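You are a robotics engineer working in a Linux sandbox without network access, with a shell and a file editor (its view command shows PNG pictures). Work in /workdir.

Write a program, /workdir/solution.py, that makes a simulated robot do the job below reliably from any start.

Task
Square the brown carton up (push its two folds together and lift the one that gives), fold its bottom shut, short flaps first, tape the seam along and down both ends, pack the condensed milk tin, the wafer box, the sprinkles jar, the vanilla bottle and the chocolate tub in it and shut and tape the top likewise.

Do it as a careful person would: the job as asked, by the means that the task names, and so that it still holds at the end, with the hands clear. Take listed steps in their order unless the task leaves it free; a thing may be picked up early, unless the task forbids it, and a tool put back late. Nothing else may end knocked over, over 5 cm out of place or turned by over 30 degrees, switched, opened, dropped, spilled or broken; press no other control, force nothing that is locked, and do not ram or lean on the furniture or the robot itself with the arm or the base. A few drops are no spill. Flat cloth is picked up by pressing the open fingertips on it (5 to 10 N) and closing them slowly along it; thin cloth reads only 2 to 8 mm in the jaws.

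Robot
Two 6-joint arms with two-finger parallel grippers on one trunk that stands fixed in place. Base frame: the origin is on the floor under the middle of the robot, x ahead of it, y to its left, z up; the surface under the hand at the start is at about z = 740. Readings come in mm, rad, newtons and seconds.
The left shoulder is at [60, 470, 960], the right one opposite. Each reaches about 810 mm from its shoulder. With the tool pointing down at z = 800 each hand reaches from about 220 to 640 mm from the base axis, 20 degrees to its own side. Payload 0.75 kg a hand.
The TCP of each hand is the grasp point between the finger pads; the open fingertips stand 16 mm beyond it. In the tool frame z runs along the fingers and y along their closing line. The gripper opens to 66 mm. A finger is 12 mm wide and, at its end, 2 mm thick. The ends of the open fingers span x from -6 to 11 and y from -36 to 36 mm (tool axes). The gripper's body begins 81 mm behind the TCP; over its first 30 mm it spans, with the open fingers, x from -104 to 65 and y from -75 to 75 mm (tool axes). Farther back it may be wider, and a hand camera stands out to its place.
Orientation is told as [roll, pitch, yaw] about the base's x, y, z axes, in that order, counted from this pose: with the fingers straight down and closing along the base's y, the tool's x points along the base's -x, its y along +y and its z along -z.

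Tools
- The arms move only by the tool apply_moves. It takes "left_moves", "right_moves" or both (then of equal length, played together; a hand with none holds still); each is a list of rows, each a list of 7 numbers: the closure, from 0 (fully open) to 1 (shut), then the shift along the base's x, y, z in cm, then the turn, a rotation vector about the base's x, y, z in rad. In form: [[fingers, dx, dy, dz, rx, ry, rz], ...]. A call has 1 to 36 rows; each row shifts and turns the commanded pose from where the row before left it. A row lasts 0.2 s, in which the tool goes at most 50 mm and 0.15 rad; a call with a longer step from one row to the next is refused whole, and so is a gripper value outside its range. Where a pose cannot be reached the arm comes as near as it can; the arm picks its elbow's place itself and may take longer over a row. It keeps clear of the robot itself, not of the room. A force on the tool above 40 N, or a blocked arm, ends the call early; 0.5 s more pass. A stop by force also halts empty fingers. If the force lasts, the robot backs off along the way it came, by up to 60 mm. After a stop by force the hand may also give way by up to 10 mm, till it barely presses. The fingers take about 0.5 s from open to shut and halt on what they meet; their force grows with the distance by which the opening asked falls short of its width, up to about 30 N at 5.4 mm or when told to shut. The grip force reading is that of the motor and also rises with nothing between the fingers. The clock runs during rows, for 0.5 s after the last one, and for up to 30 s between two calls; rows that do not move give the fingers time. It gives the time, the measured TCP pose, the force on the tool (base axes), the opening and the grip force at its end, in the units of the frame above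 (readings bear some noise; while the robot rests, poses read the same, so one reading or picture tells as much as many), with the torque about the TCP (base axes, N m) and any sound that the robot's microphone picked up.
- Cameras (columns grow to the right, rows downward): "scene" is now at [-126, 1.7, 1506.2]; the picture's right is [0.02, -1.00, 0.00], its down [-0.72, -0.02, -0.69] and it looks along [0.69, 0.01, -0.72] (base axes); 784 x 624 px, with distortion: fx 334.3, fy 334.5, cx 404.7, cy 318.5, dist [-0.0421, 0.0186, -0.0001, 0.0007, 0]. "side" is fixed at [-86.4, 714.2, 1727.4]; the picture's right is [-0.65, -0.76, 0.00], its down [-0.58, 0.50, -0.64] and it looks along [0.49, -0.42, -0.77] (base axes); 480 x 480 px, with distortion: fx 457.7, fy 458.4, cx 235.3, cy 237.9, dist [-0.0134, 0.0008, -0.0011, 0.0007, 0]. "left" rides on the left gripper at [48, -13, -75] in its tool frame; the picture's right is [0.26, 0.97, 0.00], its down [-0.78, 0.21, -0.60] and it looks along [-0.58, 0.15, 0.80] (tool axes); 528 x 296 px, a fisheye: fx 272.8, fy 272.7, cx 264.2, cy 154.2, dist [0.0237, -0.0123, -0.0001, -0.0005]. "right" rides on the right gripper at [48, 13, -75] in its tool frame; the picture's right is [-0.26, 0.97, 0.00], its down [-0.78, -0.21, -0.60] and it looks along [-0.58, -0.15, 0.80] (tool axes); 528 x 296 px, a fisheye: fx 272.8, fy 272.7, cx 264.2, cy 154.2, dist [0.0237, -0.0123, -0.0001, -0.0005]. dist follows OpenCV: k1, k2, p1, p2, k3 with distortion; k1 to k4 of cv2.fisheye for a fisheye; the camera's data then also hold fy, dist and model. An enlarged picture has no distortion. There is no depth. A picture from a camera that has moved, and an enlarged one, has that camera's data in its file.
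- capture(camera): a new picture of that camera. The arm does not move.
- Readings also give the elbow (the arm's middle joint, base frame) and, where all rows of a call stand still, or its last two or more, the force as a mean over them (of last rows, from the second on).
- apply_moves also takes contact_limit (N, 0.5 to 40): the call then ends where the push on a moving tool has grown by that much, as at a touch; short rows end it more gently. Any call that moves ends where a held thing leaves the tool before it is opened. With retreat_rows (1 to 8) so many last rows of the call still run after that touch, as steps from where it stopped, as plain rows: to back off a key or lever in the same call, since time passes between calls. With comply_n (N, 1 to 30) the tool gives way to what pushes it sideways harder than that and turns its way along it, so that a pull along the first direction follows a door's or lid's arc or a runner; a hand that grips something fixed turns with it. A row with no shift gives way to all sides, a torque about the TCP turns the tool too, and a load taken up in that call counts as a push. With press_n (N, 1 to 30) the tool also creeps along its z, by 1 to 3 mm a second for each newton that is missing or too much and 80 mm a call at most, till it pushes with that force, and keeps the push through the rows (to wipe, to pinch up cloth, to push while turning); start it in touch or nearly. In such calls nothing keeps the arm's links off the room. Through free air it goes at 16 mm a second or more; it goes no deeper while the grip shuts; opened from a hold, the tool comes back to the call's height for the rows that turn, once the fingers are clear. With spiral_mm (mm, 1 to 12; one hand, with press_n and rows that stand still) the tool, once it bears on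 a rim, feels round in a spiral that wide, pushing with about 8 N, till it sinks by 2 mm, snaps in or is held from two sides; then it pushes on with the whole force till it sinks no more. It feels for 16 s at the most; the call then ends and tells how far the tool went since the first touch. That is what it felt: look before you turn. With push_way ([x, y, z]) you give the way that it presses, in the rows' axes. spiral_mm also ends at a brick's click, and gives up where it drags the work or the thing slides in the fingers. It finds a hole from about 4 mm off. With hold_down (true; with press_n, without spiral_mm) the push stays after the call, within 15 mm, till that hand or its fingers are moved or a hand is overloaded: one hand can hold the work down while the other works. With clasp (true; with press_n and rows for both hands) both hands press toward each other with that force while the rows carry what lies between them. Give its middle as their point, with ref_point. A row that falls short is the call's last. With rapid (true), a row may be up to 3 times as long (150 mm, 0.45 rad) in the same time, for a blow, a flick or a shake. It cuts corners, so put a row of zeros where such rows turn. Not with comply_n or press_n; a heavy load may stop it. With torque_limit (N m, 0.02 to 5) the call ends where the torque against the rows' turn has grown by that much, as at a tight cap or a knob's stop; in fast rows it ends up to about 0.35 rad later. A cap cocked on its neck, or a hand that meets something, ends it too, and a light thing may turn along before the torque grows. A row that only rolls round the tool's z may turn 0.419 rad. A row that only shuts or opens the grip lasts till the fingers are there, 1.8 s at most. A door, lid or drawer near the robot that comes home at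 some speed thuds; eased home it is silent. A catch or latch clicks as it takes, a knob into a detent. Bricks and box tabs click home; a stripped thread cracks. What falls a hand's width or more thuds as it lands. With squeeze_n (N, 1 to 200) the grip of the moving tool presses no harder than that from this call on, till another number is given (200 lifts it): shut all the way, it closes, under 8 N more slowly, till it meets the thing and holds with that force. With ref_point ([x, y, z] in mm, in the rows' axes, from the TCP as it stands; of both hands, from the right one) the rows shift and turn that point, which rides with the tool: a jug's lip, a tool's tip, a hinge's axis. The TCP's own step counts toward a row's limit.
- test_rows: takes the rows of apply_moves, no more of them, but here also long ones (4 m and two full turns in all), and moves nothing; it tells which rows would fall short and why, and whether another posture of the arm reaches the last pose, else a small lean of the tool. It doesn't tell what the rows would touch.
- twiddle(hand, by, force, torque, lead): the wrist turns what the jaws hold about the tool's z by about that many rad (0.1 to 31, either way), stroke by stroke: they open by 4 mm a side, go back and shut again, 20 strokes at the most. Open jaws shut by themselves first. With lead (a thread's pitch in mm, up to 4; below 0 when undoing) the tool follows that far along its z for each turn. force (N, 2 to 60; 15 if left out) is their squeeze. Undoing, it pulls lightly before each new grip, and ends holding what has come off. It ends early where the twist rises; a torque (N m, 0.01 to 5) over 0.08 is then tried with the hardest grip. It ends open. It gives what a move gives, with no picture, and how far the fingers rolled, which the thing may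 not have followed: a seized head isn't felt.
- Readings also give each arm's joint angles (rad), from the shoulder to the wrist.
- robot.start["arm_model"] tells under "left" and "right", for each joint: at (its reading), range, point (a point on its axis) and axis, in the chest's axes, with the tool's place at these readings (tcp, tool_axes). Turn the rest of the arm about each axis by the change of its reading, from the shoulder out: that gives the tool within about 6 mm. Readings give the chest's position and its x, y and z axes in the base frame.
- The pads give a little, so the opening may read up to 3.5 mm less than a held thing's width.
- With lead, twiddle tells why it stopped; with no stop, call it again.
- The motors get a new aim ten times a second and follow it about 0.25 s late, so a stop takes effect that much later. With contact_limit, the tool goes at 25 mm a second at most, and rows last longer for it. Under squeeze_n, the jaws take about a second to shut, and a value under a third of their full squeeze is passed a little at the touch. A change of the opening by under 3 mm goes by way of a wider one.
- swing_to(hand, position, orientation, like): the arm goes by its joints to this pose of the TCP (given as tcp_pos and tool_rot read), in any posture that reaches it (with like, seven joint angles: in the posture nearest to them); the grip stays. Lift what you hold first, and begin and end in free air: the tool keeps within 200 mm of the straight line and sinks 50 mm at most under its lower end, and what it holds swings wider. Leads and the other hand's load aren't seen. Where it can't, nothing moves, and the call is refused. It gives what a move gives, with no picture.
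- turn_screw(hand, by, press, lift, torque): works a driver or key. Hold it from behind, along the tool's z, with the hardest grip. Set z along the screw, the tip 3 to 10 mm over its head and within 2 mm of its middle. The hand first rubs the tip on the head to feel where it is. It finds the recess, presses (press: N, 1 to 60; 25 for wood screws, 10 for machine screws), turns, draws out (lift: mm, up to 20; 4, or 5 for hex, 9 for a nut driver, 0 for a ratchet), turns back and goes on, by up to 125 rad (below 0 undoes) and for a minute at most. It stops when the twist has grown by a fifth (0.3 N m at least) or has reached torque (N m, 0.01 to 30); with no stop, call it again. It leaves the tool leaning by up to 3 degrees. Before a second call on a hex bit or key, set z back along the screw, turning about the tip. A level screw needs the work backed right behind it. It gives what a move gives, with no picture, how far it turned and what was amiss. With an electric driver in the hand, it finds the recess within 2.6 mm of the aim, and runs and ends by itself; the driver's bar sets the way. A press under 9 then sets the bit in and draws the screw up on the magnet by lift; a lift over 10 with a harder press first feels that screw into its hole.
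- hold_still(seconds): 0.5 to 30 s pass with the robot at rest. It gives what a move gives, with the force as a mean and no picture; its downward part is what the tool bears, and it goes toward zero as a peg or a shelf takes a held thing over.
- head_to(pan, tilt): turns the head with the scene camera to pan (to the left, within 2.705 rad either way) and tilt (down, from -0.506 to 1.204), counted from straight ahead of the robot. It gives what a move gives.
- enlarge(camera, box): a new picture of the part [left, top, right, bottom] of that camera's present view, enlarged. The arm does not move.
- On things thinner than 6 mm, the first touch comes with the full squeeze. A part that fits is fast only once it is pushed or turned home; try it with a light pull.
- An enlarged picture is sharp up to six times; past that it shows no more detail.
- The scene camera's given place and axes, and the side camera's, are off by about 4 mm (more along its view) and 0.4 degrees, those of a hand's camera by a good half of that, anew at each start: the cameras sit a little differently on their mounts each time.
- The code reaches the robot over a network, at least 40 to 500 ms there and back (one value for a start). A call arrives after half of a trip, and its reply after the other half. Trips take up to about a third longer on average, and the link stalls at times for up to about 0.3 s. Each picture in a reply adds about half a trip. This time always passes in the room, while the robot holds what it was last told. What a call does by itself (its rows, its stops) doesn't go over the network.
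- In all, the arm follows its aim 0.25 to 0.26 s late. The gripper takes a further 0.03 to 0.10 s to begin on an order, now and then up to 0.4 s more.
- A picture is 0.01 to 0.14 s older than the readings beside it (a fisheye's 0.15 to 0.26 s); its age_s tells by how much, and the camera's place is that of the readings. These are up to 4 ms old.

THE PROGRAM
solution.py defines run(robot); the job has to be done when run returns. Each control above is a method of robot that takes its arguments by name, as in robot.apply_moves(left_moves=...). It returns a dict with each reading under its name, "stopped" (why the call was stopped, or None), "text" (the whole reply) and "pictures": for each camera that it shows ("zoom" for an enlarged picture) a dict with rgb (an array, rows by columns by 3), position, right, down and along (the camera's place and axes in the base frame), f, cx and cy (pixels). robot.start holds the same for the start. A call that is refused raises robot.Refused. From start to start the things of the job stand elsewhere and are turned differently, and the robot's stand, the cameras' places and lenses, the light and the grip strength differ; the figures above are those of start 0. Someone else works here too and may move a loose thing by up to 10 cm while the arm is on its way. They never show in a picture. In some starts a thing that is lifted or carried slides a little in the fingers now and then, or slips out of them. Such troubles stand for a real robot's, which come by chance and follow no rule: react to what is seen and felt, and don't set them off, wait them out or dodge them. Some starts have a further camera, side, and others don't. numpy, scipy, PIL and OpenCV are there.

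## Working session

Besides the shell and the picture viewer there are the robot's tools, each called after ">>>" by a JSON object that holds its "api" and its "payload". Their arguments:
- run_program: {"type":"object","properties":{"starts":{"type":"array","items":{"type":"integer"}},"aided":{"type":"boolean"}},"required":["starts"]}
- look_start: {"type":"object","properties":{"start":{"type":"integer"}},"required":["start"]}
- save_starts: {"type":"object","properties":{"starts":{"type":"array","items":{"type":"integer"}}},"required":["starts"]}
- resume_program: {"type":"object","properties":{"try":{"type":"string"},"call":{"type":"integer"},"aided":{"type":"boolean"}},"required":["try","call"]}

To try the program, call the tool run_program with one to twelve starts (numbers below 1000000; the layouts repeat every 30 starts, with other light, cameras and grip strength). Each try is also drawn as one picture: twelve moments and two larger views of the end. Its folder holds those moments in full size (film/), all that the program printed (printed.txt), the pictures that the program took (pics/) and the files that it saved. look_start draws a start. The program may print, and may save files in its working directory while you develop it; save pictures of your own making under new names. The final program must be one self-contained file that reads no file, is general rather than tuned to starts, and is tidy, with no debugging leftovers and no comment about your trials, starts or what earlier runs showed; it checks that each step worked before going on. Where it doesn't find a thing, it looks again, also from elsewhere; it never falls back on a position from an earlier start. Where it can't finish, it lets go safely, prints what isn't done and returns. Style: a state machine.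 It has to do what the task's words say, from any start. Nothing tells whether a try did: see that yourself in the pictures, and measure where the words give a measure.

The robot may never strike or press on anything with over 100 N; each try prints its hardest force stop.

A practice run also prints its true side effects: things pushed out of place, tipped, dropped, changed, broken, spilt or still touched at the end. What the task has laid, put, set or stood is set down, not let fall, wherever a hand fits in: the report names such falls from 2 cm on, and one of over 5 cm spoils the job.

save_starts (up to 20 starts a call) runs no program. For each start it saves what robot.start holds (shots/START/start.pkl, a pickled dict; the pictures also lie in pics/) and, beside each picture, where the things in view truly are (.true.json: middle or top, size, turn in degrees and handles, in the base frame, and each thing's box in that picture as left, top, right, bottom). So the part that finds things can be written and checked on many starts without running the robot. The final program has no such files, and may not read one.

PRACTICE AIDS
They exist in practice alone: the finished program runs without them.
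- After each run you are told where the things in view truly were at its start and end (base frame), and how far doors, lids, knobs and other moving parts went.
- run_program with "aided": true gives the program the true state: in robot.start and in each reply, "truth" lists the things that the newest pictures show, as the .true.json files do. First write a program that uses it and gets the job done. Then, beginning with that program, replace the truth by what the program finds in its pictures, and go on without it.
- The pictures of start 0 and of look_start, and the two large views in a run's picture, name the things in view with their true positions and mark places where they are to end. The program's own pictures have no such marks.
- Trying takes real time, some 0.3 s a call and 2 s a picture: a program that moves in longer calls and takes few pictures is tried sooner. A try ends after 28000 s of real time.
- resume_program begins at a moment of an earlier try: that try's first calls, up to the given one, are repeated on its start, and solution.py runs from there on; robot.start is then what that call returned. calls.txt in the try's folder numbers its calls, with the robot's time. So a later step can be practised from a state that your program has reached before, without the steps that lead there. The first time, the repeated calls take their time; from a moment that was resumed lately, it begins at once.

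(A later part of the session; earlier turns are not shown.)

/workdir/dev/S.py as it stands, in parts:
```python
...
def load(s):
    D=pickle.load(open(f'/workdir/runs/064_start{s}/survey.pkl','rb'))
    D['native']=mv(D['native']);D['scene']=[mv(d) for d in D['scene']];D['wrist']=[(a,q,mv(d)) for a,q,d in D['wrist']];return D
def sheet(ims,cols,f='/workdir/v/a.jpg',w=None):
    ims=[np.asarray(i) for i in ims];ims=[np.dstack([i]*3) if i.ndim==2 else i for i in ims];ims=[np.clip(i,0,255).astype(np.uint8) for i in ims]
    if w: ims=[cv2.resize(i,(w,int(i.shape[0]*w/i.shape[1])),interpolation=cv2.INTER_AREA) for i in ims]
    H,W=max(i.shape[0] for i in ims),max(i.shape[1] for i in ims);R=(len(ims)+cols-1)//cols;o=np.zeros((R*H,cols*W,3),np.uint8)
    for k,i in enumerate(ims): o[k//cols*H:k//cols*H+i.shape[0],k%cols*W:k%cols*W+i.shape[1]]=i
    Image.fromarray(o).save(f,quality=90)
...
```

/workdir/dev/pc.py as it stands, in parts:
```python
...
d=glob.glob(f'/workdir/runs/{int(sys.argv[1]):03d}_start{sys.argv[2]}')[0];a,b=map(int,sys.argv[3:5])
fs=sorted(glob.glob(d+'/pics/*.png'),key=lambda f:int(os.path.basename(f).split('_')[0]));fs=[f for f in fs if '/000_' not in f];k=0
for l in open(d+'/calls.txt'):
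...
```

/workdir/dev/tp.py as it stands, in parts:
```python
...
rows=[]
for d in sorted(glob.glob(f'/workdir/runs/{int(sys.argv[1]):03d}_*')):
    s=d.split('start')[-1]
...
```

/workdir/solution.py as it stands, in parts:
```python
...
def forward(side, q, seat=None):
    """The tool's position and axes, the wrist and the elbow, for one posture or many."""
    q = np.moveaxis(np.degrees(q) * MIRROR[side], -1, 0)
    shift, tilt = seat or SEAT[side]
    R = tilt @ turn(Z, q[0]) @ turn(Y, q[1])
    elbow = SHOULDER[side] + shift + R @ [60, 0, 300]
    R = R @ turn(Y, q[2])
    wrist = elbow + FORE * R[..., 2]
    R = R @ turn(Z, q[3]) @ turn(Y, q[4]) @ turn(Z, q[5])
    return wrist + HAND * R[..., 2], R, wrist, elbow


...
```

```bash
cd /workdir; R=$(ls -d runs/* | tail -1); echo $R; cat $R/printed.txt | cut -c1-200; cut -c1-130 $R/log.txt | sed -n 7,30p
```

```text
runs/096_start133
   TROUBLE stand forced
0 stand t203 C[387 -45 871] y-45 th18 f[1 -2 4 0] t90
   look0 0.12 [149 -76 -19 0] [0 0 0 0] !
   look1 0.10 [11 -30 -5 0] [0 0 0 0] !
   look2 0.33 [-3 2 1 0] [0 0 0 0] 
   look3 0.33 [-1 2 1 0] [0 0 0 0] 
   look4 0.28 [1 2 1 0] [0 0 0 0] 
1 recover t219 C[407 -10 871] y-48 th39 f[2 -12 12 0]
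   look5 0.32 [1 3 1 2] [-1 1 -1 2] 
   look6 0.31 [0 1 1 0] [-1 1 -1 2] 
2 stand t247 C[358 -68 871] y-46 th36 f[1 -1 1 -2]
   look7 0.29 [-2 2 1 0] [2 -4 -1 -1] 
3 stand t259 C[363 -63 873] y-46 th37 f[1 -1 1 -2]
4 fold_first_flap t275 C[385 -131 871] y-42 th84 f[48 -1 1 -4]
5 fold_second_flap t286 C[391 -134 871] y-45 th87 f[48 72 -1 -1]
                                                                                                                                                                                                        
203 stand r:e[8 -3 22] o2 C[387 -45 871] y-45 th18 f[1 -2 4 0] t90
207 recover r:e[2 0 1] o26 C[389 -34 876] y-47 th30 f[1 -1 2 0] t83
209 recover r:e[1 -1 -2] o26 C[415 -9 875] y-48 th32 f[1 -1 1 0] t97
212 recover l:e[1 -2 -1] o66 C[406 -17 871] y-47 th32 f[1 -1 1 0] t92
217 recover r:e[0 -1 -1] o26 C[362 -68 878] y-73 th38 f[0 0 0 0] t35
231 stand l:e[0 1 -2] o66 C[406 -17 871] y-47 th32 f[1 -1 1 0]
235 stand r:e[1 0 -1] o66 C[406 -17 871] y-47 th32 f[1 -1 1 0]
237 stand r:e[0 0 -1] o66 C[406 -17 871] y-47 th32 f[1 -1 1 0]
239 stand r:e[0 0 -2] o2 C[410 -10 873] y-48 th35 f[1 -1 1 -3] t2
241 stand r:e[-1 1 -2] o2 C[360 -67 896] y-46 th36 f[1 -1 1 -3]
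243 stand r:e[-1 0 -1] o2 C[357 -69 872] y-46 th36 f[1 -1 1 -2]
245 stand r:e[0 1 -1] o66 C[358 -68 871] y-46 th36 f[1 -1 1 -2]
247 stand r:e[0 1 0] o66 C[358 -68 871] y-46 th36 f[1 -1 1 -2]
250 stand l:e[-1 0 -6] o66 C[358 -68 871] y-46 th36 f[1 -1 1 -2]
252 stand r:e[0 1 0] o66 C[358 -68 871] y-46 th36 f[1 -1 1 -2]
254 stand r:e[0 -1 -2] o66 C[358 -68 871] y-46 th36 f[1 -1 1 -2]
256 stand r:e[1 0 -1] o3 C[359 -68 872] y-45 th37 f[1 -1 4 -2]
257 stand r:e[0 0 -2] o2 C[366 -62 892] y-46 th38 f[1 -1 -2 -2] t6
259 stand r:e[1 0 1] o2 C[363 -63 873] y-46 th37 f[1 -1 1 -2]
262 fold_first_flap l:e[-2 -1 0] o66 C[363 -63 873] y-45 th37 f[1 -1 1 -2]
268 fold_first_flap l:e[3 -2 12] o66 C[382 -130 872] y-45 th87 f[94 -1 1 -2]
271 fold_first_flap l:e[-2 -1 -2] o66 C[382 -129 872] y-45 th88 f[48 -1 2 -2]
274 fold_first_flap r:e[1 0 -2] o33 C[385 -131 871] y-43 th84 f[48 -1 1 -4]
275 fold_first_flap r:e[1 -1 1] o33 C[385 -131 871] y-42 th84 f[48 -1 1 -4]
```

```bash
cd /workdir; dev/final; cp solution.py v/final97.py; rm -rf v/src97; cp -r src v/src97; python3 -m pyflakes solution.py 2>/dev/null | head; cat > dev/pk.py <<'E'
import sys,glob,json,cv2,numpy as np,os
rows=[]
for d in sorted(glob.glob(f'/workdir/runs/{int(sys.argv[1]):03d}_*')):
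    s=d.split('start')[-1]
    if sys.argv[2:] and s not in sys.argv[2:]: continue
    fs=sorted(glob.glob(d+'/pics/*.png'),key=lambda f:int(os.path.basename(f).split('_')[0]));got=None
    for a,b in zip(fs[22:],fs[23:]):
        j=json.load(open(a[:-3]+'json'));p=j['position']
        if 'right' in a and 'zoom' in b and 270<p[0]<540 and -290<p[1]<-10 and j['along'][2]<-.6 and p[2]<1060 and not(p[0]>500 and p[1]<-220): got=a,b
    r=np.zeros((300,390,3),np.uint8)
    if got:
        b=cv2.imread(got[1]);h,w=b.shape[:2];r=cv2.resize(b[int(h*.15):int(h*.8),int(w*.15):int(w*.85)],(390,300),interpolation=cv2.INTER_AREA)
        r=(255*(r/255)**.6).astype(np.uint8)
    a=(255*(cv2.resize(cv2.imread(got[0]),(390,219))/255)**.6).astype(np.uint8) if got else np.zeros((219,390,3),np.uint8)
    r=np.vstack([r,a])
    cv2.putText(r,s,(3,14),0,.5,(0,0,0),3);cv2.putText(r,s,(3,14),0,.5,(0,255,255),1);rows.append(r)
rows+=[0*rows[0]]*(-len(rows)%4)
cv2.imwrite('/workdir/v/a.jpg',np.vstack([np.hstack(rows[i:i+4]) for i in range(0,len(rows),4)]),[1,92])
E
python3 dev/pk.py 89
```

```text
  2459  16527 128875 solution.py
2449:            print(f'{state.__name__}: {trouble}')
2457:        print('Not done: ' + '; '.join(job.undone()) + '.')
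2459:        print('The carton is packed, shut and taped.')
```

View /workdir/v/a.jpg

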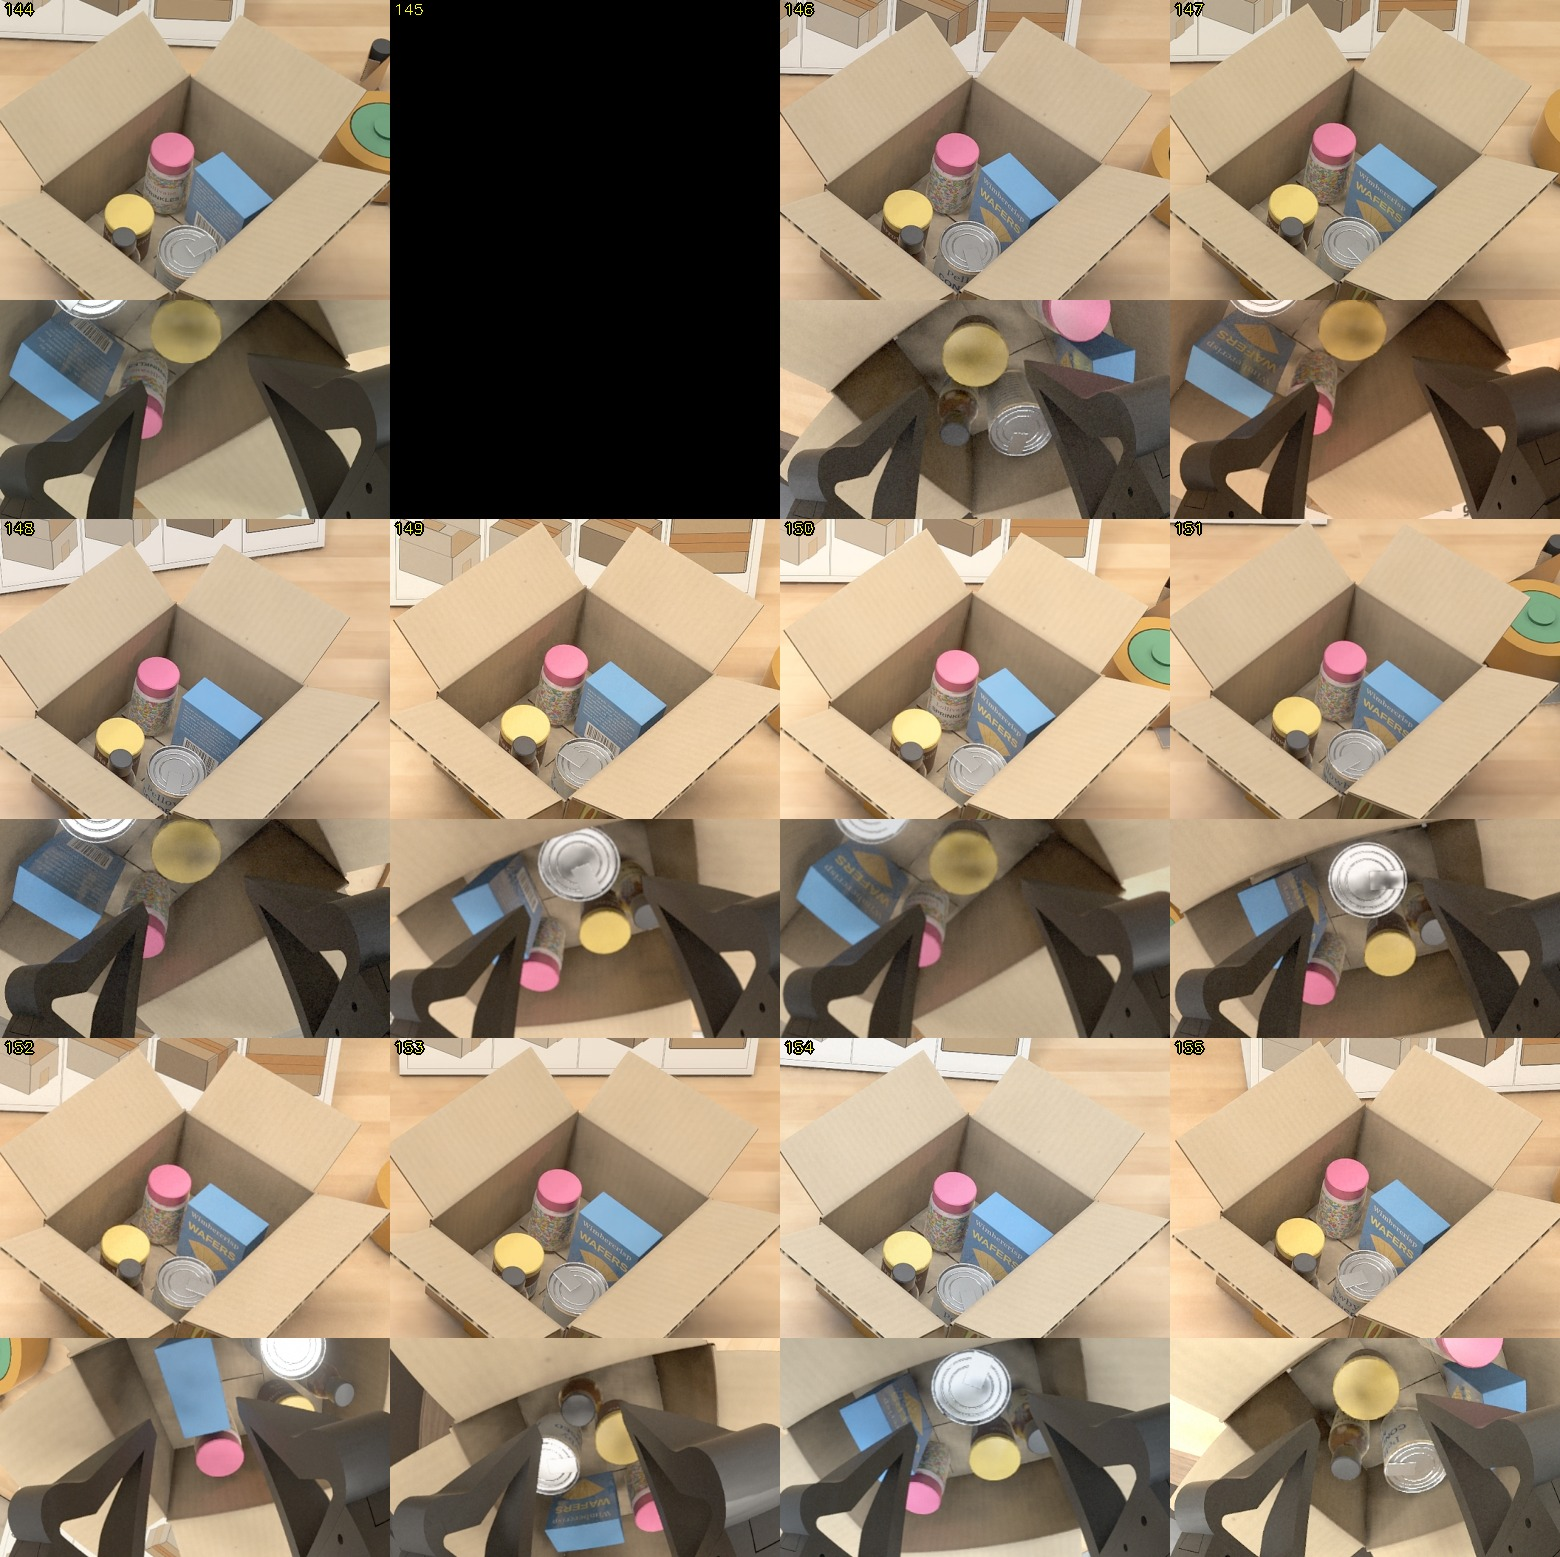

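>>> {"api": "run_program", "payload": {"starts": [156,157,158,159,160,161,162,163,164,165,166,167]}}

```text
start 156: the program ran to its end; ended at 1236 s after 524 calls; force stops 0; side effects: none; picture: runs/097_start156/film.png
truly, at the start (base frame, mm): brown carton middle [431.0, -29.0, 742.0], turned -65.0 degrees; condensed milk tin middle [310.0, 193.0, 773.0], turned -19.0 degrees; brown carton inside top [387.0, -50.0, 818.0], turned -65.0 degrees; wafer box middle [616.0, 140.0, 780.0], turned -22.0 degrees; sprinkles jar middle [483.0, 154.0, 777.0], turned -62.0 degrees; vanilla bottle middle [669.0, 213.0, 781.0], turned 45.0 degrees; chocolate tub middle [551.0, 238.0, 767.0], turned -114.0 degrees; coil spring middle [423.0, 276.0, 762.0], turned -90.0 degrees; crank paddle middle [460.0, 356.0, 800.0], turned 0.0 degrees; avocado wedge middle [332.0, 306.0, 756.0], turned -84.0 degrees; brown carton left bottom flap middle [339.0, -45.0, 748.0], turned to 0.0 degrees (shut 90.0, open 0.0); brown carton front bottom flap middle [347.0, -69.0, 742.0], turned to 0.0 degrees (shut 90.0, open 0.0); lock knob middle [477.0, 276.0, 761.0], turned -90.0 degrees; avocado cube middle [332.0, 364.0, 756.0], turned -96.0 degrees; blue tasting dish middle [332.0, 335.0, 744.0], turned -90.0 degrees; oak peg board middle [450.0, 328.0, 757.0], turned -90.0 degrees
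truly, at the end (base frame, mm): brown carton middle [449.0, -58.0, 797.0], turned -46.0 degrees; condensed milk tin middle [343.0, -118.0, 780.0], turned 161.0 degrees; brown carton inside top [394.0, -112.0, 748.0], turned -46.0 degrees; wafer box middle [406.0, -165.0, 787.0], turned 32.0 degrees; sprinkles jar middle [449.0, -114.0, 785.0], turned -149.0 degrees; vanilla bottle middle [346.0, -60.0, 788.0], turned 85.0 degrees; chocolate tub middle [392.0, -69.0, 774.0], turned 170.0 degrees; push pop tube middle [319.0, -622.0, 777.0], turned -90.0 degrees; push pop lid middle [311.0, -536.0, 749.0], turned -90.0 degrees; avocado cube middle [332.0, 364.0, 756.0], turned -96.0 degrees; push pop tube middle [401.0, -622.0, 777.0], turned -90.0 degrees; crank paddle middle [460.0, 356.0, 800.0], turned 0.0 degrees; push pop lid middle [398.0, -536.0, 749.0], turned -90.0 degrees; avocado wedge middle [332.0, 306.0, 756.0], turned -84.0 degrees; blue tasting dish middle [332.0, 335.0, 744.0], turned -90.0 degrees; plunger middle [330.0, -740.0, 780.0], turned -90.0 degrees
truly, parts that move: brown carton left bottom flap turns from 90 (shut) to 0 (open) degrees: 0 at the start, 0 to 100.4 on the way, 89.7 at the end; brown carton front bottom flap turns from 90 (shut) to 0 (open) degrees: 0 at the start, -3.5 to 90.4 on the way, 90 at the end; brown carton back bottom flap turns from 90 (shut) to 0 (open) degrees: 0 at the start, -10.4 to 90.6 on the way, 90 at the end; brown carton left wall turns from 90 (shut) to 0 (open) degrees: 2 at the start, 2 to 93.8 on the way, 87.4 at the end; brown carton left top flap turns from 90 (shut) to 0 (open) degrees: 0 at the start, -61.7 to 100.1 on the way, 90 at the end; brown carton front top flap turns from 90 (shut)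 to 0 (open) degrees: 0 at the start, -59.8 to 90.6 on the way, 90.3 at the end; brown carton back wall turns from 90 (shut) to 0 (open) degrees: 178 at the start, 86.2 to 178 on the way, 92.6 at the end; brown carton back top flap turns from 90 (shut) to 0 (open) degrees: 0 at the start, -61 to 90.3 on the way, 90.2 at the end
The carton is packed, shut and taped.

start 157: the program ran to its end; ended at 1253 s after 573 calls; force stops 0; side effects: none; picture: runs/097_start157/film.png
truly, at the start (base frame, mm): brown carton middle [433.0, -59.0, 742.0], turned -84.0 degrees; condensed milk tin middle [519.0, 123.0, 773.0], turned 105.0 degrees; brown carton inside top [384.0, -64.0, 818.0], turned -84.0 degrees; wafer box middle [693.0, 228.0, 780.0], turned -158.0 degrees; sprinkles jar middle [655.0, 116.0, 777.0], turned -99.0 degrees; vanilla bottle middle [369.0, 152.0, 781.0], turned 160.0 degrees; chocolate tub middle [541.0, 204.0, 767.0], turned 15.0 degrees; brown carton left bottom flap middle [341.0, -43.0, 748.0], turned to 0.0 degrees (shut 90.0, open 0.0); brown carton front bottom flap middle [340.0, -69.0, 742.0], turned to 0.0 degrees (shut 90.0, open 0.0); brown carton left wall middle [430.0, -34.0, 748.0], turned to 2.0 degrees (shut 90.0, open 0.0); brown carton back bottom flap middle [356.0, -218.0, 751.0], turned to 0.0 degrees (shut 90.0, open 0.0); brown carton back wall middle [449.0, -208.0, 751.0], turned to 178.0 degrees (shut 90.0, open 0.0); coil spring middle [423.0, 276.0, 762.0], turned -90.0 degrees; avocado wedge middle [332.0, 306.0, 756.0], turned -84.0 degrees; brown carton left top flap middle [520.0, -24.0, 748.0], turned to 0.0 degrees (shut 90.0, open 0.0); brown carton front top flap middle [526.0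, -48.0, 742.0], turned to 0.0 degrees (shut 90.0, open 0.0)
truly, at the end (base frame, mm): brown carton middle [460.0, -100.0, 797.0], turned -49.0 degrees; condensed milk tin middle [347.0, -158.0, 780.0], turned -59.0 degrees; brown carton inside top [402.0, -151.0, 748.0], turned -49.0 degrees; wafer box middle [411.0, -205.0, 787.0], turned 34.0 degrees; sprinkles jar middle [458.0, -153.0, 785.0], turned 172.0 degrees; vanilla bottle middle [346.0, -98.0, 788.0], turned -147.0 degrees; chocolate tub middle [414.0, -114.0, 774.0], turned -69.0 degrees; push pop tube middle [319.0, -622.0, 777.0], turned -90.0 degrees; push pop lid middle [311.0, -536.0, 749.0], turned -90.0 degrees; avocado cube middle [332.0, 364.0, 756.0], turned -96.0 degrees; crank paddle middle [460.0, 356.0, 800.0], turned 0.0 degrees; push pop tube middle [401.0, -622.0, 777.0], turned -90.0 degrees; push pop lid middle [398.0, -536.0, 749.0], turned -90.0 degrees; avocado wedge middle [332.0, 306.0, 756.0], turned -84.0 degrees; blue tasting dish middle [332.0, 335.0, 744.0], turned -90.0 degrees; plunger middle [330.0, -741.0, 780.0], turned -90.0 degrees
truly, parts that move: brown carton left bottom flap turns from 90 (shut) to 0 (open) degrees: 0 at the start, 0 to 100.9 on the way, 89.7 at the end; brown carton front bottom flap turns from 90 (shut) to 0 (open) degrees: 0 at the start, -3.5 to 90.3 on the way, 90 at the end; brown carton left wall turns from 90 (shut) to 0 (open) degrees: 2 at the start, 2 to 93.6 on the way, 87.4 at the end; brown carton back bottom flap turns from 90 (shut) to 0 (open) degrees: 0 at the start, -10.1 to 90.3 on the way, 90 at the end; brown carton back wall turns from 90 (shut) to 0 (open) degrees: 178 at the start, 86.4 to 178 on the way, 92.6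 at the end; brown carton left top flap turns from 90 (shut) to 0 (open) degrees: 0 at the start, -61.9 to 99.7 on the way, 90 at the end; brown carton front top flap turns from 90 (shut) to 0 (open) degrees: 0 at the start, -60 to 90.6 on the way, 90.3 at the end; brown carton back top flap turns from 90 (shut) to 0 (open) degrees: 0 at the start, -61.6 to 90.3 on the way, 90.2 at the end
pack: stopped in row 8 (left hand): the held thing left the tool; the commanded pose is now the measured one
The carton is packed, shut and taped.

start 158: the program ran to its end; ended at 934 s after 474 calls; force stops 0; side effects: none; picture: runs/097_start158/film.png
truly, at the start (base frame, mm): brown carton middle [438.0, -112.0, 742.0], turned -96.0 degrees; condensed milk tin middle [304.0, 97.0, 773.0], turned -144.0 degrees; brown carton inside top [389.0, -107.0, 818.0], turned -96.0 degrees; wafer box middle [575.0, 195.0, 780.0], turned 0.0 degrees; sprinkles jar middle [483.0, 151.0, 777.0], turned -40.0 degrees; vanilla bottle middle [411.0, 142.0, 781.0], turned 134.0 degrees; chocolate tub middle [557.0, 86.0, 767.0], turned -101.0 degrees; brown carton back bottom flap middle [329.0, -251.0, 751.0], turned to 0.0 degrees (shut 90.0, open 0.0); brown carton back wall middle [422.0, -261.0, 751.0], turned to 178.0 degrees (shut 90.0, open 0.0); brown carton right bottom flap middle [330.0, -277.0, 744.0], turned to -0.0 degrees (shut 90.0, open 0.0); brown carton front bottom flap middle [345.0, -102.0, 742.0], turned to 0.0 degrees (shut 90.0, open 0.0); brown carton left bottom flap middle [351.0, -78.0, 748.0], turned to 0.0 degrees (shut 90.0, open 0.0); brown carton left wall middle [441.0, -87.0, 748.0], turned to 2.0 degrees (shut 90.0,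 open 0.0); brown carton back top flap middle [515.0, -271.0, 751.0], turned to 0.0 degrees (shut 90.0, open 0.0); brown carton front top flap middle [531.0, -122.0, 742.0], turned to 0.0 degrees (shut 90.0, open 0.0); brown carton left top flap middle [530.0, -97.0, 748.0], turned to 0.0 degrees (shut 90.0, open 0.0)
truly, at the end (base frame, mm): brown carton middle [456.0, -113.0, 797.0], turned -45.0 degrees; condensed milk tin middle [351.0, -175.0, 780.0], turned 6.0 degrees; brown carton inside top [402.0, -167.0, 748.0], turned -45.0 degrees; wafer box middle [418.0, -221.0, 787.0], turned -135.0 degrees; sprinkles jar middle [462.0, -167.0, 785.0], turned -174.0 degrees; vanilla bottle middle [355.0, -116.0, 788.0], turned 50.0 degrees; chocolate tub middle [398.0, -124.0, 774.0], turned -26.0 degrees; crank paddle middle [410.0, 306.0, 800.0], turned 0.0 degrees; push pop lid middle [261.0, -586.0, 749.0], turned -90.0 degrees; yellow pudding basin middle [415.0, 460.0, 776.0], turned -90.0 degrees; push pop lid middle [348.0, -586.0, 749.0], turned -90.0 degrees; avocado cube middle [282.0, 314.0, 756.0], turned -96.0 degrees; push pop tube middle [269.0, -672.0, 777.0], turned -90.0 degrees; push pop tube middle [351.0, -672.0, 777.0], turned -90.0 degrees; green tape gun middle [421.0, -451.0, 769.0], turned 4.0 degrees; blue tasting dish middle [282.0, 285.0, 744.0], turned -90.0 degrees
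truly, parts that move: brown carton back bottom flap turns from 90 (shut) to 0 (open) degrees: 0 at the start, -10.8 to 90.6 on the way, 90 at the end; brown carton back wall turns from 90 (shut) to 0 (open) degrees: 178 at the start, 85.7 to 178 on the way, 92.6 at the end; brown carton right bottom flap turns from 90 (shut) to 0 (open) degrees: -0 at the start, -0.1 to 100.6 on the way, 89.7 at the end; brown carton front bottom flap turns from 90 (shut) to 0 (open) degrees: 0 at the start, -3.7 to 90.4 on the way, 90 at the end; brown carton left bottom flap turns from 90 (shut) to 0 (open) degrees: 0 at the start, 0 to 100.9 on the way, 89.7 at the end; brown carton left wall turns from 90 (shut) to 0 (open) degrees: 2 at the start, 2 to 94.3 on the way, 87.4 at the end; brown carton back top flap turns from 90 (shut) to 0 (open) degrees: 0 at the start, -60.9 to 90.3 on the way, 90.2 at the end; brown carton front top flap turns from 90 (shut) to 0 (open) degrees: 0 at the start, -59.8 to 90.6 on the way, 90.3 at the end
The carton is packed, shut and taped.

start 159: the program ran to its end; ended at 1427 s after 647 calls; force stops 0; side effects: none; picture: runs/097_start159/film.png
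truly, at the start (base frame, mm): brown carton middle [329.0, -107.0, 742.0], turned -65.0 degrees; condensed milk tin middle [337.0, 67.0, 773.0], turned -89.0 degrees; brown carton inside top [285.0, -128.0, 818.0], turned -65.0 degrees; wafer box middle [623.0, 146.0, 780.0], turned 142.0 degrees; sprinkles jar middle [282.0, 166.0, 777.0], turned 23.0 degrees; vanilla bottle middle [399.0, 113.0, 781.0], turned -99.0 degrees; chocolate tub middle [501.0, 75.0, 767.0], turned 143.0 degrees; coil spring middle [373.0, 226.0, 762.0], turned -90.0 degrees; lock knob middle [427.0, 226.0, 761.0], turned -90.0 degrees; crank paddle middle [410.0, 306.0, 800.0], turned 0.0 degrees; oak peg board middle [400.0, 278.0, 757.0], turned -90.0 degrees; avocado wedge middle [282.0, 256.0, 756.0], turned -84.0 degrees; blue tasting dish middle [282.0, 285.0, 744.0], turned -90.0 degrees; avocado cube middle [282.0, 314.0, 756.0], turned -96.0 degrees; brown carton left wall middle [319.0, -84.0, 748.0], turned to 2.0 degrees (shut 90.0, open 0.0); brown carton left bottom flap middle [237.0, -123.0, 748.0], turned to 0.0 degrees (shut 90.0, open 0.0)
truly, at the end (base frame, mm): brown carton middle [446.0, -102.0, 797.0], turned -47.0 degrees; condensed milk tin middle [339.0, -161.0, 780.0], turned 37.0 degrees; brown carton inside top [390.0, -155.0, 748.0], turned -47.0 degrees; wafer box middle [402.0, -206.0, 787.0], turned 45.0 degrees; sprinkles jar middle [446.0, -155.0, 785.0], turned -30.0 degrees; vanilla bottle middle [342.0, -102.0, 788.0], turned -166.0 degrees; chocolate tub middle [386.0, -109.0, 774.0], turned -161.0 degrees; push pop lid middle [261.0, -586.0, 749.0], turned -90.0 degrees; crank paddle middle [410.0, 306.0, 800.0], turned 0.0 degrees; yellow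 pudding basin middle [415.0, 460.0, 776.0], turned -90.0 degrees; avocado cube middle [282.0, 314.0, 756.0], turned -96.0 degrees; push pop lid middle [348.0, -586.0, 749.0], turned -90.0 degrees; push pop tube middle [269.0, -672.0, 777.0], turned -90.0 degrees; push pop tube middle [351.0, -672.0, 777.0], turned -90.0 degrees; green tape gun middle [419.0, -453.0, 769.0], turned 5.0 degrees; blue tasting dish middle [282.0, 285.0, 744.0], turned -90.0 degrees
truly, parts that move: brown carton left wall turns from 90 (shut) to 0 (open) degrees: 2 at the start, 2 to 94.5 on the way, 87.4 at the end; brown carton left bottom flap turns from 90 (shut) to 0 (open) degrees: 0 at the start, 0 to 100.6 on the way, 89.7 at the end; brown carton front bottom flap turns from 90 (shut) to 0 (open) degrees: 0 at the start, -3.5 to 90.3 on the way, 90 at the end; brown carton back wall turns from 90 (shut) to 0 (open) degrees: 178 at the start, 85.5 to 178 on the way, 92.6 at the end; brown carton left top flap turns from 90 (shut) to 0 (open) degrees: 0 at the start, -62 to 100.5 on the way, 90 at the end; brown carton front top flap turns from 90 (shut) to 0 (open) degrees: 0 at the start, -59.5 to 90.6 on the way, 90.3 at the end; brown carton back bottom flap turns from 90 (shut) to 0 (open) degrees: 0 at the start, -10.5 to 90.6 on the way, 90 at the end; brown carton right wall turns from 90 (shut) to 0 (open) degrees: 2 at the start, 2 to 94.5 on the way, 87.4 at the end
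tape: stopped in row 6 (right hand): the held thing left the tool; the commanded pose is now the measured one
pack: stopped in row 9 (right hand): the held thing left the tool; the commanded pose is now the measured one
take_gun: right hand out of reach, approached as far as the arm can: row 1 (row 1: the arm can't take that pose from this posture; short by 0.0 mm and 0.07 rad)
The carton is packed, shut and taped.

start 160: the program ran to its end; ended at 1266 s after 528 calls; force stops 0; side effects: none; picture: runs/097_start160/film.png
truly, at the start (base frame, mm): condensed milk tin middle [347.0, 182.0, 773.0], turned 112.0 degrees; brown carton inside top [428.0, -63.0, 818.0], turned -90.0 degrees; wafer box middle [526.0, 118.0, 780.0], turned -93.0 degrees; sprinkles jar middle [360.0, 93.0, 777.0], turned 31.0 degrees; vanilla bottle middle [671.0, 182.0, 781.0], turned -154.0 degrees; chocolate tub middle [576.0, 227.0, 767.0], turned 61.0 degrees; brown carton left bottom flap middle [388.0, -37.0, 748.0], turned to 0.0 degrees (shut 90.0, open 0.0); brown carton front bottom flap middle [384.0, -62.0, 742.0], turned to 0.0 degrees (shut 90.0, open 0.0); brown carton back bottom flap middle [384.0, -212.0, 751.0], turned to 0.0 degrees (shut 90.0, open 0.0); brown carton right bottom flap middle [387.0, -237.0, 744.0], turned to -0.0 degrees (shut 90.0, open 0.0); brown carton left wall middle [478.0, -37.0, 748.0], turned to 2.0 degrees (shut 90.0, open 0.0); brown carton back wall middle [477.0, -213.0, 751.0], turned to 178.0 degrees (shut 90.0, open 0.0); coil spring middle [423.0, 276.0, 762.0], turned -90.0 degrees; avocado wedge middle [332.0, 306.0, 756.0], turned -84.0 degrees; crank paddle middle [460.0, 356.0, 800.0], turned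 0.0 degrees; lock knob middle [477.0, 276.0, 761.0], turned -90.0 degrees
truly, at the end (base frame, mm): brown carton middle [456.0, -87.0, 797.0], turned -47.0 degrees; condensed milk tin middle [349.0, -146.0, 780.0], turned 30.0 degrees; brown carton inside top [399.0, -140.0, 748.0], turned -47.0 degrees; wafer box middle [409.0, -195.0, 787.0], turned -147.0 degrees; sprinkles jar middle [456.0, -145.0, 785.0], turned 15.0 degrees; vanilla bottle middle [353.0, -93.0, 788.0], turned -81.0 degrees; chocolate tub middle [400.0, -97.0, 774.0], turned 19.0 degrees; push pop tube middle [319.0, -622.0, 777.0], turned -90.0 degrees; push pop lid middle [311.0, -536.0, 749.0], turned -90.0 degrees; avocado cube middle [332.0, 364.0, 756.0], turned -96.0 degrees; crank paddle middle [460.0, 356.0, 800.0], turned 0.0 degrees; push pop tube middle [401.0, -622.0, 777.0], turned -90.0 degrees; push pop lid middle [398.0, -536.0, 749.0], turned -90.0 degrees; avocado wedge middle [332.0, 306.0, 756.0], turned -84.0 degrees; blue tasting dish middle [332.0, 335.0, 744.0], turned -90.0 degrees; plunger middle [330.0, -740.0, 780.0], turned -90.0 degrees
truly, parts that move: brown carton left bottom flap turns from 90 (shut) to 0 (open) degrees: 0 at the start, 0 to 101.3 on the way, 89.7 at the end; brown carton front bottom flap turns from 90 (shut) to 0 (open) degrees: 0 at the start, -3.7 to 90.4 on the way, 90 at the end; brown carton back bottom flap turns from 90 (shut) to 0 (open) degrees: 0 at the start, -9.3 to 90.6 on the way, 90 at the end; brown carton right bottom flap turns from 90 (shut) to 0 (open) degrees: -0 at the start, -0 to 101.9 on the way, 89.7 at the end; brown carton left wall turns from 90 (shut) to 0 (open) degrees: 2 at the start, 2 to 94.1 on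 the way, 87.4 at the end; brown carton back wall turns from 90 (shut) to 0 (open) degrees: 178 at the start, 85.9 to 178 on the way, 92.6 at the end; brown carton left top flap turns from 90 (shut) to 0 (open) degrees: 0 at the start, -61 to 100.5 on the way, 90 at the end; brown carton front top flap turns from 90 (shut) to 0 (open) degrees: 0 at the start, -59.7 to 90.6 on the way, 90.3 at the end
pack: the condensed milk tin is not where it was
The carton is packed, shut and taped.

start 161: the program ran to its end; ended at 1020 s after 496 calls; force stops 0; side effects: none; picture: runs/097_start161/film.png
truly, at the start (base frame, mm): brown carton middle [400.0, -90.0, 742.0], turned -90.0 degrees; condensed milk tin middle [292.0, 112.0, 773.0], turned -81.0 degrees; brown carton inside top [350.0, -90.0, 818.0], turned -90.0 degrees; wafer box middle [597.0, 111.0, 780.0], turned 174.0 degrees; sprinkles jar middle [511.0, 80.0, 777.0], turned -172.0 degrees; vanilla bottle middle [431.0, 137.0, 781.0], turned -118.0 degrees; chocolate tub middle [588.0, 171.0, 767.0], turned -94.0 degrees; brown carton left bottom flap middle [310.0, -65.0, 748.0], turned to 0.0 degrees (shut 90.0, open 0.0); brown carton front bottom flap middle [306.0, -90.0, 742.0], turned to 0.0 degrees (shut 90.0, open 0.0); brown carton back bottom flap middle [306.0, -240.0, 751.0], turned to 0.0 degrees (shut 90.0, open 0.0); brown carton left wall middle [400.0, -65.0, 748.0], turned to 2.0 degrees (shut 90.0, open 0.0); brown carton back wall middle [400.0, -240.0, 751.0], turned to 178.0 degrees (shut 90.0, open 0.0); brown carton left top flap middle [490.0, -65.0, 748.0], turned to 0.0 degrees (shut 90.0, open 0.0); brown carton front top flap middle [494.0,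 -90.0, 742.0], turned to 0.0 degrees (shut 90.0, open 0.0); yellow pudding basin middle [415.0, 460.0, 776.0], turned -90.0 degrees; brown carton back top flap middle [494.0, -240.0, 751.0], turned to 0.0 degrees (shut 90.0, open 0.0)
truly, at the end (base frame, mm): brown carton middle [465.0, -109.0, 797.0], turned -45.0 degrees; condensed milk tin middle [361.0, -175.0, 780.0], turned -171.0 degrees; brown carton inside top [411.0, -164.0, 748.0], turned -45.0 degrees; wafer box middle [429.0, -217.0, 787.0], turned 46.0 degrees; sprinkles jar middle [472.0, -165.0, 785.0], turned 69.0 degrees; vanilla bottle middle [368.0, -118.0, 788.0], turned 178.0 degrees; chocolate tub middle [408.0, -121.0, 774.0], turned -63.0 degrees; push pop lid middle [261.0, -586.0, 749.0], turned -90.0 degrees; crank paddle middle [410.0, 306.0, 800.0], turned 0.0 degrees; yellow pudding basin middle [415.0, 460.0, 776.0], turned -90.0 degrees; push pop lid middle [348.0, -586.0, 749.0], turned -90.0 degrees; avocado cube middle [282.0, 314.0, 756.0], turned -96.0 degrees; push pop tube middle [269.0, -672.0, 777.0], turned -90.0 degrees; push pop tube middle [351.0, -672.0, 777.0], turned -90.0 degrees; green tape gun middle [431.0, -458.0, 769.0], turned 10.0 degrees; push pop lid middle [435.0, -586.0, 749.0], turned -90.0 degrees
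truly, parts that move: brown carton left bottom flap turns from 90 (shut) to 0 (open) degrees: 0 at the start, 0 to 102.3 on the way, 89.7 at the end; brown carton front bottom flap turns from 90 (shut) to 0 (open) degrees: 0 at the start, -3.6 to 90.5 on the way, 90 at the end; brown carton back bottom flap turns from 90 (shut) to 0 (open) degrees: 0 at the start, -9.5 to 90.6 on the way, 90 at the end; brown carton left wall turns from 90 (shut) to 0 (open) degrees: 2 at the start, 2 to 93.9 on the way, 87.4 at the end; brown carton back wall turns from 90 (shut) to 0 (open) degrees: 178 at the start, 86.1 to 178 on the way, 92.6 at the end; brown carton left top flap turns from 90 (shut) to 0 (open) degrees: 0 at the start, -61.3 to 100.7 on the way, 90 at the end; brown carton front top flap turns from 90 (shut) to 0 (open) degrees: 0 at the start, -60.9 to 90.6 on the way, 90.3 at the end; brown carton back top flap turns from 90 (shut) to 0 (open) degrees: 0 at the start, -62.2 to 90.3 on the way, 90.2 at the end
pack: the condensed milk tin is not where it was
The carton is packed, shut and taped.

start 162: the program ran to its end; ended at 1091 s after 561 calls; force stops 0; side effects: none; picture: runs/097_start162/film.png
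truly, at the start (base frame, mm): brown carton middle [441.0, -44.0, 742.0], turned -96.0 degrees; condensed milk tin middle [415.0, 144.0, 773.0], turned 90.0 degrees; brown carton inside top [392.0, -39.0, 818.0], turned -96.0 degrees; wafer box middle [623.0, 77.0, 780.0], turned -114.0 degrees; sprinkles jar middle [680.0, 183.0, 777.0], turned -26.0 degrees; vanilla bottle middle [604.0, -38.0, 781.0], turned 53.0 degrees; chocolate tub middle [605.0, 219.0, 767.0], turned -83.0 degrees; brown carton back bottom flap middle [333.0, -184.0, 751.0], turned to 0.0 degrees (shut 90.0, open 0.0); brown carton back wall middle [427.0, -193.0, 751.0], turned to 178.0 degrees (shut 90.0, open 0.0); brown carton front bottom flap middle [348.0, -35.0, 742.0], turned to 0.0 degrees (shut 90.0, open 0.0); brown carton left bottom flap middle [354.0, -11.0, 748.0], turned to 0.0 degrees (shut 90.0, open 0.0); brown carton left wall middle [444.0, -19.0, 748.0], turned to 2.0 degrees (shut 90.0, open 0.0); avocado wedge middle [332.0, 306.0, 756.0], turned -84.0 degrees; coil spring middle [423.0, 276.0, 762.0], turned -90.0 degrees; brown carton back top flap middle [520.0, -203.0, 751.0], turned to 0.0 degrees (shut 90.0, open 0.0); crank paddle middle [460.0, 356.0, 800.0], turned 0.0 degrees
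truly, at the end (base frame, mm): brown carton middle [462.0, -77.0, 797.0], turned -49.0 degrees; condensed milk tin middle [352.0, -132.0, 780.0], turned -55.0 degrees; brown carton inside top [404.0, -128.0, 748.0], turned -49.0 degrees; wafer box middle [414.0, -180.0, 787.0], turned -145.0 degrees; sprinkles jar middle [462.0, -130.0, 785.0], turned -3.0 degrees; chocolate tub middle [404.0, -85.0, 774.0], turned 143.0 degrees; push pop tube middle [319.0, -622.0, 777.0], turned -90.0 degrees; push pop lid middle [311.0, -536.0, 749.0], turned -90.0 degrees; avocado cube middle [332.0, 364.0, 756.0], turned -96.0 degrees; crank paddle middle [460.0, 356.0, 800.0], turned 0.0 degrees; push pop tube middle [401.0, -622.0, 777.0], turned -90.0 degrees; push pop lid middle [398.0, -536.0, 749.0], turned -90.0 degrees; avocado wedge middle [332.0, 306.0, 756.0], turned -84.0 degrees; blue tasting dish middle [332.0, 335.0, 744.0], turned -90.0 degrees; plunger middle [330.0, -741.0, 780.0], turned -90.0 degrees; yellow pudding basin middle [465.0, 510.0, 776.0], turned -90.0 degrees
truly, parts that move: brown carton back bottom flap turns from 90 (shut) to 0 (open) degrees: 0 at the start, -10.7 to 90.6 on the way, 90 at the end; brown carton back wall turns from 90 (shut) to 0 (open) degrees: 178 at the start, 86.4 to 178 on the way, 92.6 at the end; brown carton front bottom flap turns from 90 (shut) to 0 (open) degrees: 0 at the start, -3.7 to 90.3 on the way, 90 at the end; brown carton left bottom flap turns from 90 (shut) to 0 (open) degrees: 0 at the start, 0 to 101 on the way, 89.7 at the end; brown carton left wall turns from 90 (shut) to 0 (open) degrees: 2 at the start, 2 to 93.6 on the way, 87.4 at the end; brown carton back top flap turns from 90 (shut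) to 0 (open) degrees: 0 at the start, -60.4 to 90.3 on the way, 90.2 at the end; brown carton left top flap turns from 90 (shut) to 0 (open) degrees: 0 at the start, -61.7 to 100.4 on the way, 90 at the end; brown carton front top flap turns from 90 (shut) to 0 (open) degrees: 0 at the start, -58.6 to 90.6 on the way, 90.3 at the end
pack: stopped in row 10 (right hand): the held thing left the tool; the commanded pose is now the measured one
pack: stopped in row 22 (left hand): the held thing left the tool; the commanded pose is now the measured one
The carton is packed, shut and taped.

start 163: the program ran to its end; ended at 1234 s after 514 calls; force stops 0; side effects: none; picture: runs/097_start163/film.png
truly, at the start (base frame, mm): brown carton middle [475.0, -46.0, 742.0], turned -77.0 degrees; condensed milk tin middle [343.0, 208.0, 773.0], turned 87.0 degrees; brown carton inside top [426.0, -57.0, 818.0], turned -77.0 degrees; wafer box middle [644.0, 111.0, 780.0], turned -169.0 degrees; sprinkles jar middle [451.0, 177.0, 777.0], turned -43.0 degrees; vanilla bottle middle [360.0, 104.0, 781.0], turned -21.0 degrees; chocolate tub middle [547.0, 205.0, 767.0], turned -168.0 degrees; brown carton left bottom flap middle [381.0, -41.0, 748.0], turned to 0.0 degrees (shut 90.0, open 0.0); brown carton front bottom flap middle [383.0, -67.0, 742.0], turned to 0.0 degrees (shut 90.0, open 0.0); brown carton left wall middle [469.0, -21.0, 748.0], turned to 2.0 degrees (shut 90.0, open 0.0); brown carton back bottom flap middle [416.0, -213.0, 751.0], turned to 0.0 degrees (shut 90.0, open 0.0); brown carton back wall middle [508.0, -192.0, 751.0], turned to 178.0 degrees (shut 90.0, open 0.0); brown carton left top flap middle [557.0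, -2.0, 748.0], turned to 0.0 degrees (shut 90.0, open 0.0); brown carton front top flap middle [566.0, -25.0, 742.0], turned to 0.0 degrees (shut 90.0, open 0.0); brown carton back top flap middle [599.0, -171.0, 751.0], turned to 0.0 degrees (shut 90.0, open 0.0); avocado wedge middle [332.0, 306.0, 756.0], turned -84.0 degrees
truly, at the end (base frame, mm): brown carton middle [450.0, -68.0, 797.0], turned -45.0 degrees; condensed milk tin middle [344.0, -133.0, 780.0], turned -63.0 degrees; brown carton inside top [396.0, -123.0, 748.0], turned -45.0 degrees; wafer box middle [412.0, -179.0, 787.0], turned -148.0 degrees; sprinkles jar middle [453.0, -122.0, 785.0], turned -88.0 degrees; vanilla bottle middle [347.0, -75.0, 788.0], turned 24.0 degrees; chocolate tub middle [395.0, -80.0, 774.0], turned -162.0 degrees; push pop tube middle [319.0, -622.0, 777.0], turned -90.0 degrees; push pop lid middle [311.0, -536.0, 749.0], turned -90.0 degrees; avocado cube middle [332.0, 364.0, 756.0], turned -96.0 degrees; push pop tube middle [401.0, -622.0, 777.0], turned -90.0 degrees; crank paddle middle [460.0, 356.0, 800.0], turned 0.0 degrees; push pop lid middle [398.0, -536.0, 749.0], turned -90.0 degrees; avocado wedge middle [332.0, 306.0, 756.0], turned -84.0 degrees; blue tasting dish middle [332.0, 335.0, 744.0], turned -90.0 degrees; plunger middle [330.0, -741.0, 780.0], turned -90.0 degrees
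truly, parts that move: brown carton left bottom flap turns from 90 (shut) to 0 (open) degrees: 0 at the start, 0 to 100 on the way, 89.7 at the end; brown carton front bottom flap turns from 90 (shut) to 0 (open) degrees: 0 at the start, -3.8 to 90.4 on the way, 90 at the end; brown carton left wall turns from 90 (shut) to 0 (open) degrees: 2 at the start, 2 to 93.9 on the way, 87.4 at the end; brown carton back bottom flap turns from 90 (shut) to 0 (open) degrees: 0 at the start, -10.3 to 90.6 on the way, 90 at the end; brown carton back wall turns from 90 (shut) to 0 (open) degrees: 178 at the start, 86.1 to 178 on the way, 92.6 at the end; brown carton left top flap turns from 90 (shut) to 0 (open) degrees: 0 at the start, -61.6 to 99.6 on the way, 89.9 at the end; brown carton front top flap turns from 90 (shut) to 0 (open) degrees: 0 at the start, -59.2 to 90.5 on the way, 90.3 at the end; brown carton back top flap turns from 90 (shut) to 0 (open) degrees: 0 at the start, -61 to 90.3 on the way, 90.2 at the end
The carton is packed, shut and taped.

start 164: the program ran to its end; ended at 1049 s after 551 calls; force stops 0; side effects: none; picture: runs/097_start164/film.png
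truly, at the start (base frame, mm): brown carton middle [344.0, -76.0, 742.0], turned -87.0 degrees; condensed milk tin middle [370.0, 157.0, 773.0], turned 178.0 degrees; brown carton inside top [295.0, -78.0, 818.0], turned -87.0 degrees; wafer box middle [492.0, 76.0, 780.0], turned 26.0 degrees; sprinkles jar middle [288.0, 73.0, 777.0], turned -99.0 degrees; vanilla bottle middle [539.0, 170.0, 781.0], turned 105.0 degrees; chocolate tub middle [578.0, 96.0, 767.0], turned 157.0 degrees; brown carton left wall middle [343.0, -51.0, 748.0], turned to 2.0 degrees (shut 90.0, open 0.0); brown carton back wall middle [352.0, -226.0, 751.0], turned to 178.0 degrees (shut 90.0, open 0.0); brown carton left bottom flap middle [253.0, -55.0, 748.0], turned to 0.0 degrees (shut 90.0, open 0.0); brown carton front bottom flap middle [251.0, -80.0, 742.0], turned to 0.0 degrees (shut 90.0, open 0.0); brown carton left top flap middle [433.0, -47.0, 748.0], turned to 0.0 degrees (shut 90.0, open 0.0); brown carton back bottom flap middle [258.0, -230.0, 751.0], turned to 0.0 degrees (shut 90.0, open 0.0); brown carton front top flap middle [438.0, -71.0, 742.0], turned to 0.0 degrees (shut 90.0, open 0.0); brown carton right wall middle [353.0, -251.0, 744.0], turned to 2.0 degrees (shut 90.0, open 0.0); brown carton back top flap middle [445.0, -221.0, 751.0], turned to 0.0 degrees (shut 90.0, open 0.0)
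truly, at the end (base frame, mm): brown carton middle [458.0, -109.0, 797.0], turned -46.0 degrees; condensed milk tin middle [350.0, -173.0, 780.0], turned -117.0 degrees; brown carton inside top [403.0, -162.0, 748.0], turned -46.0 degrees; wafer box middle [413.0, -218.0, 787.0], turned -127.0 degrees; sprinkles jar middle [458.0, -167.0, 785.0], turned -99.0 degrees; vanilla bottle middle [350.0, -113.0, 788.0], turned -58.0 degrees; chocolate tub middle [398.0, -121.0, 774.0], turned 72.0 degrees; crank paddle middle [410.0, 306.0, 800.0], turned 0.0 degrees; push pop lid middle [261.0, -586.0, 749.0], turned -90.0 degrees; yellow pudding basin middle [415.0, 460.0, 776.0], turned -90.0 degrees; avocado cube middle [282.0, 314.0, 756.0], turned -96.0 degrees; push pop lid middle [348.0, -586.0, 749.0], turned -90.0 degrees; push pop tube middle [269.0, -672.0, 777.0], turned -90.0 degrees; push pop tube middle [351.0, -672.0, 777.0], turned -90.0 degrees; green tape gun middle [403.0, -428.0, 769.0], turned 17.0 degrees; blue tasting dish middle [282.0, 285.0, 744.0], turned -90.0 degrees
truly, parts that move: brown carton left wall turns from 90 (shut) to 0 (open) degrees: 2 at the start, 2 to 94.4 on the way, 87.4 at the end; brown carton back wall turns from 90 (shut) to 0 (open) degrees: 178 at the start, 85.6 to 178 on the way, 92.6 at the end; brown carton left bottom flap turns from 90 (shut) to 0 (open) degrees: 0 at the start, 0 to 97.7 on the way, 89.7 at the end; brown carton front bottom flap turns from 90 (shut) to 0 (open) degrees: 0 at the start, -3.9 to 90.3 on the way, 90 at the end; brown carton left top flap turns from 90 (shut) to 0 (open) degrees: 0 at the start, -61.2 to 100.3 on the way, 90 at the end; brown carton back bottom flap turns from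 90 (shut) to 0 (open) degrees: 0 at the start, -10.3 to 90.3 on the way, 90 at the end; brown carton front top flap turns from 90 (shut) to 0 (open) degrees: 0 at the start, -60.2 to 90.6 on the way, 90.3 at the end; brown carton right wall turns from 90 (shut) to 0 (open) degrees: 2 at the start, 2 to 94.4 on the way, 87.4 at the end
make_room: the condensed milk tin is not where it was
The carton is packed, shut and taped.

start 165: the program ran to its end; ended at 1031 s after 507 calls; force stops 0; side effects: none; picture: runs/097_start165/film.png
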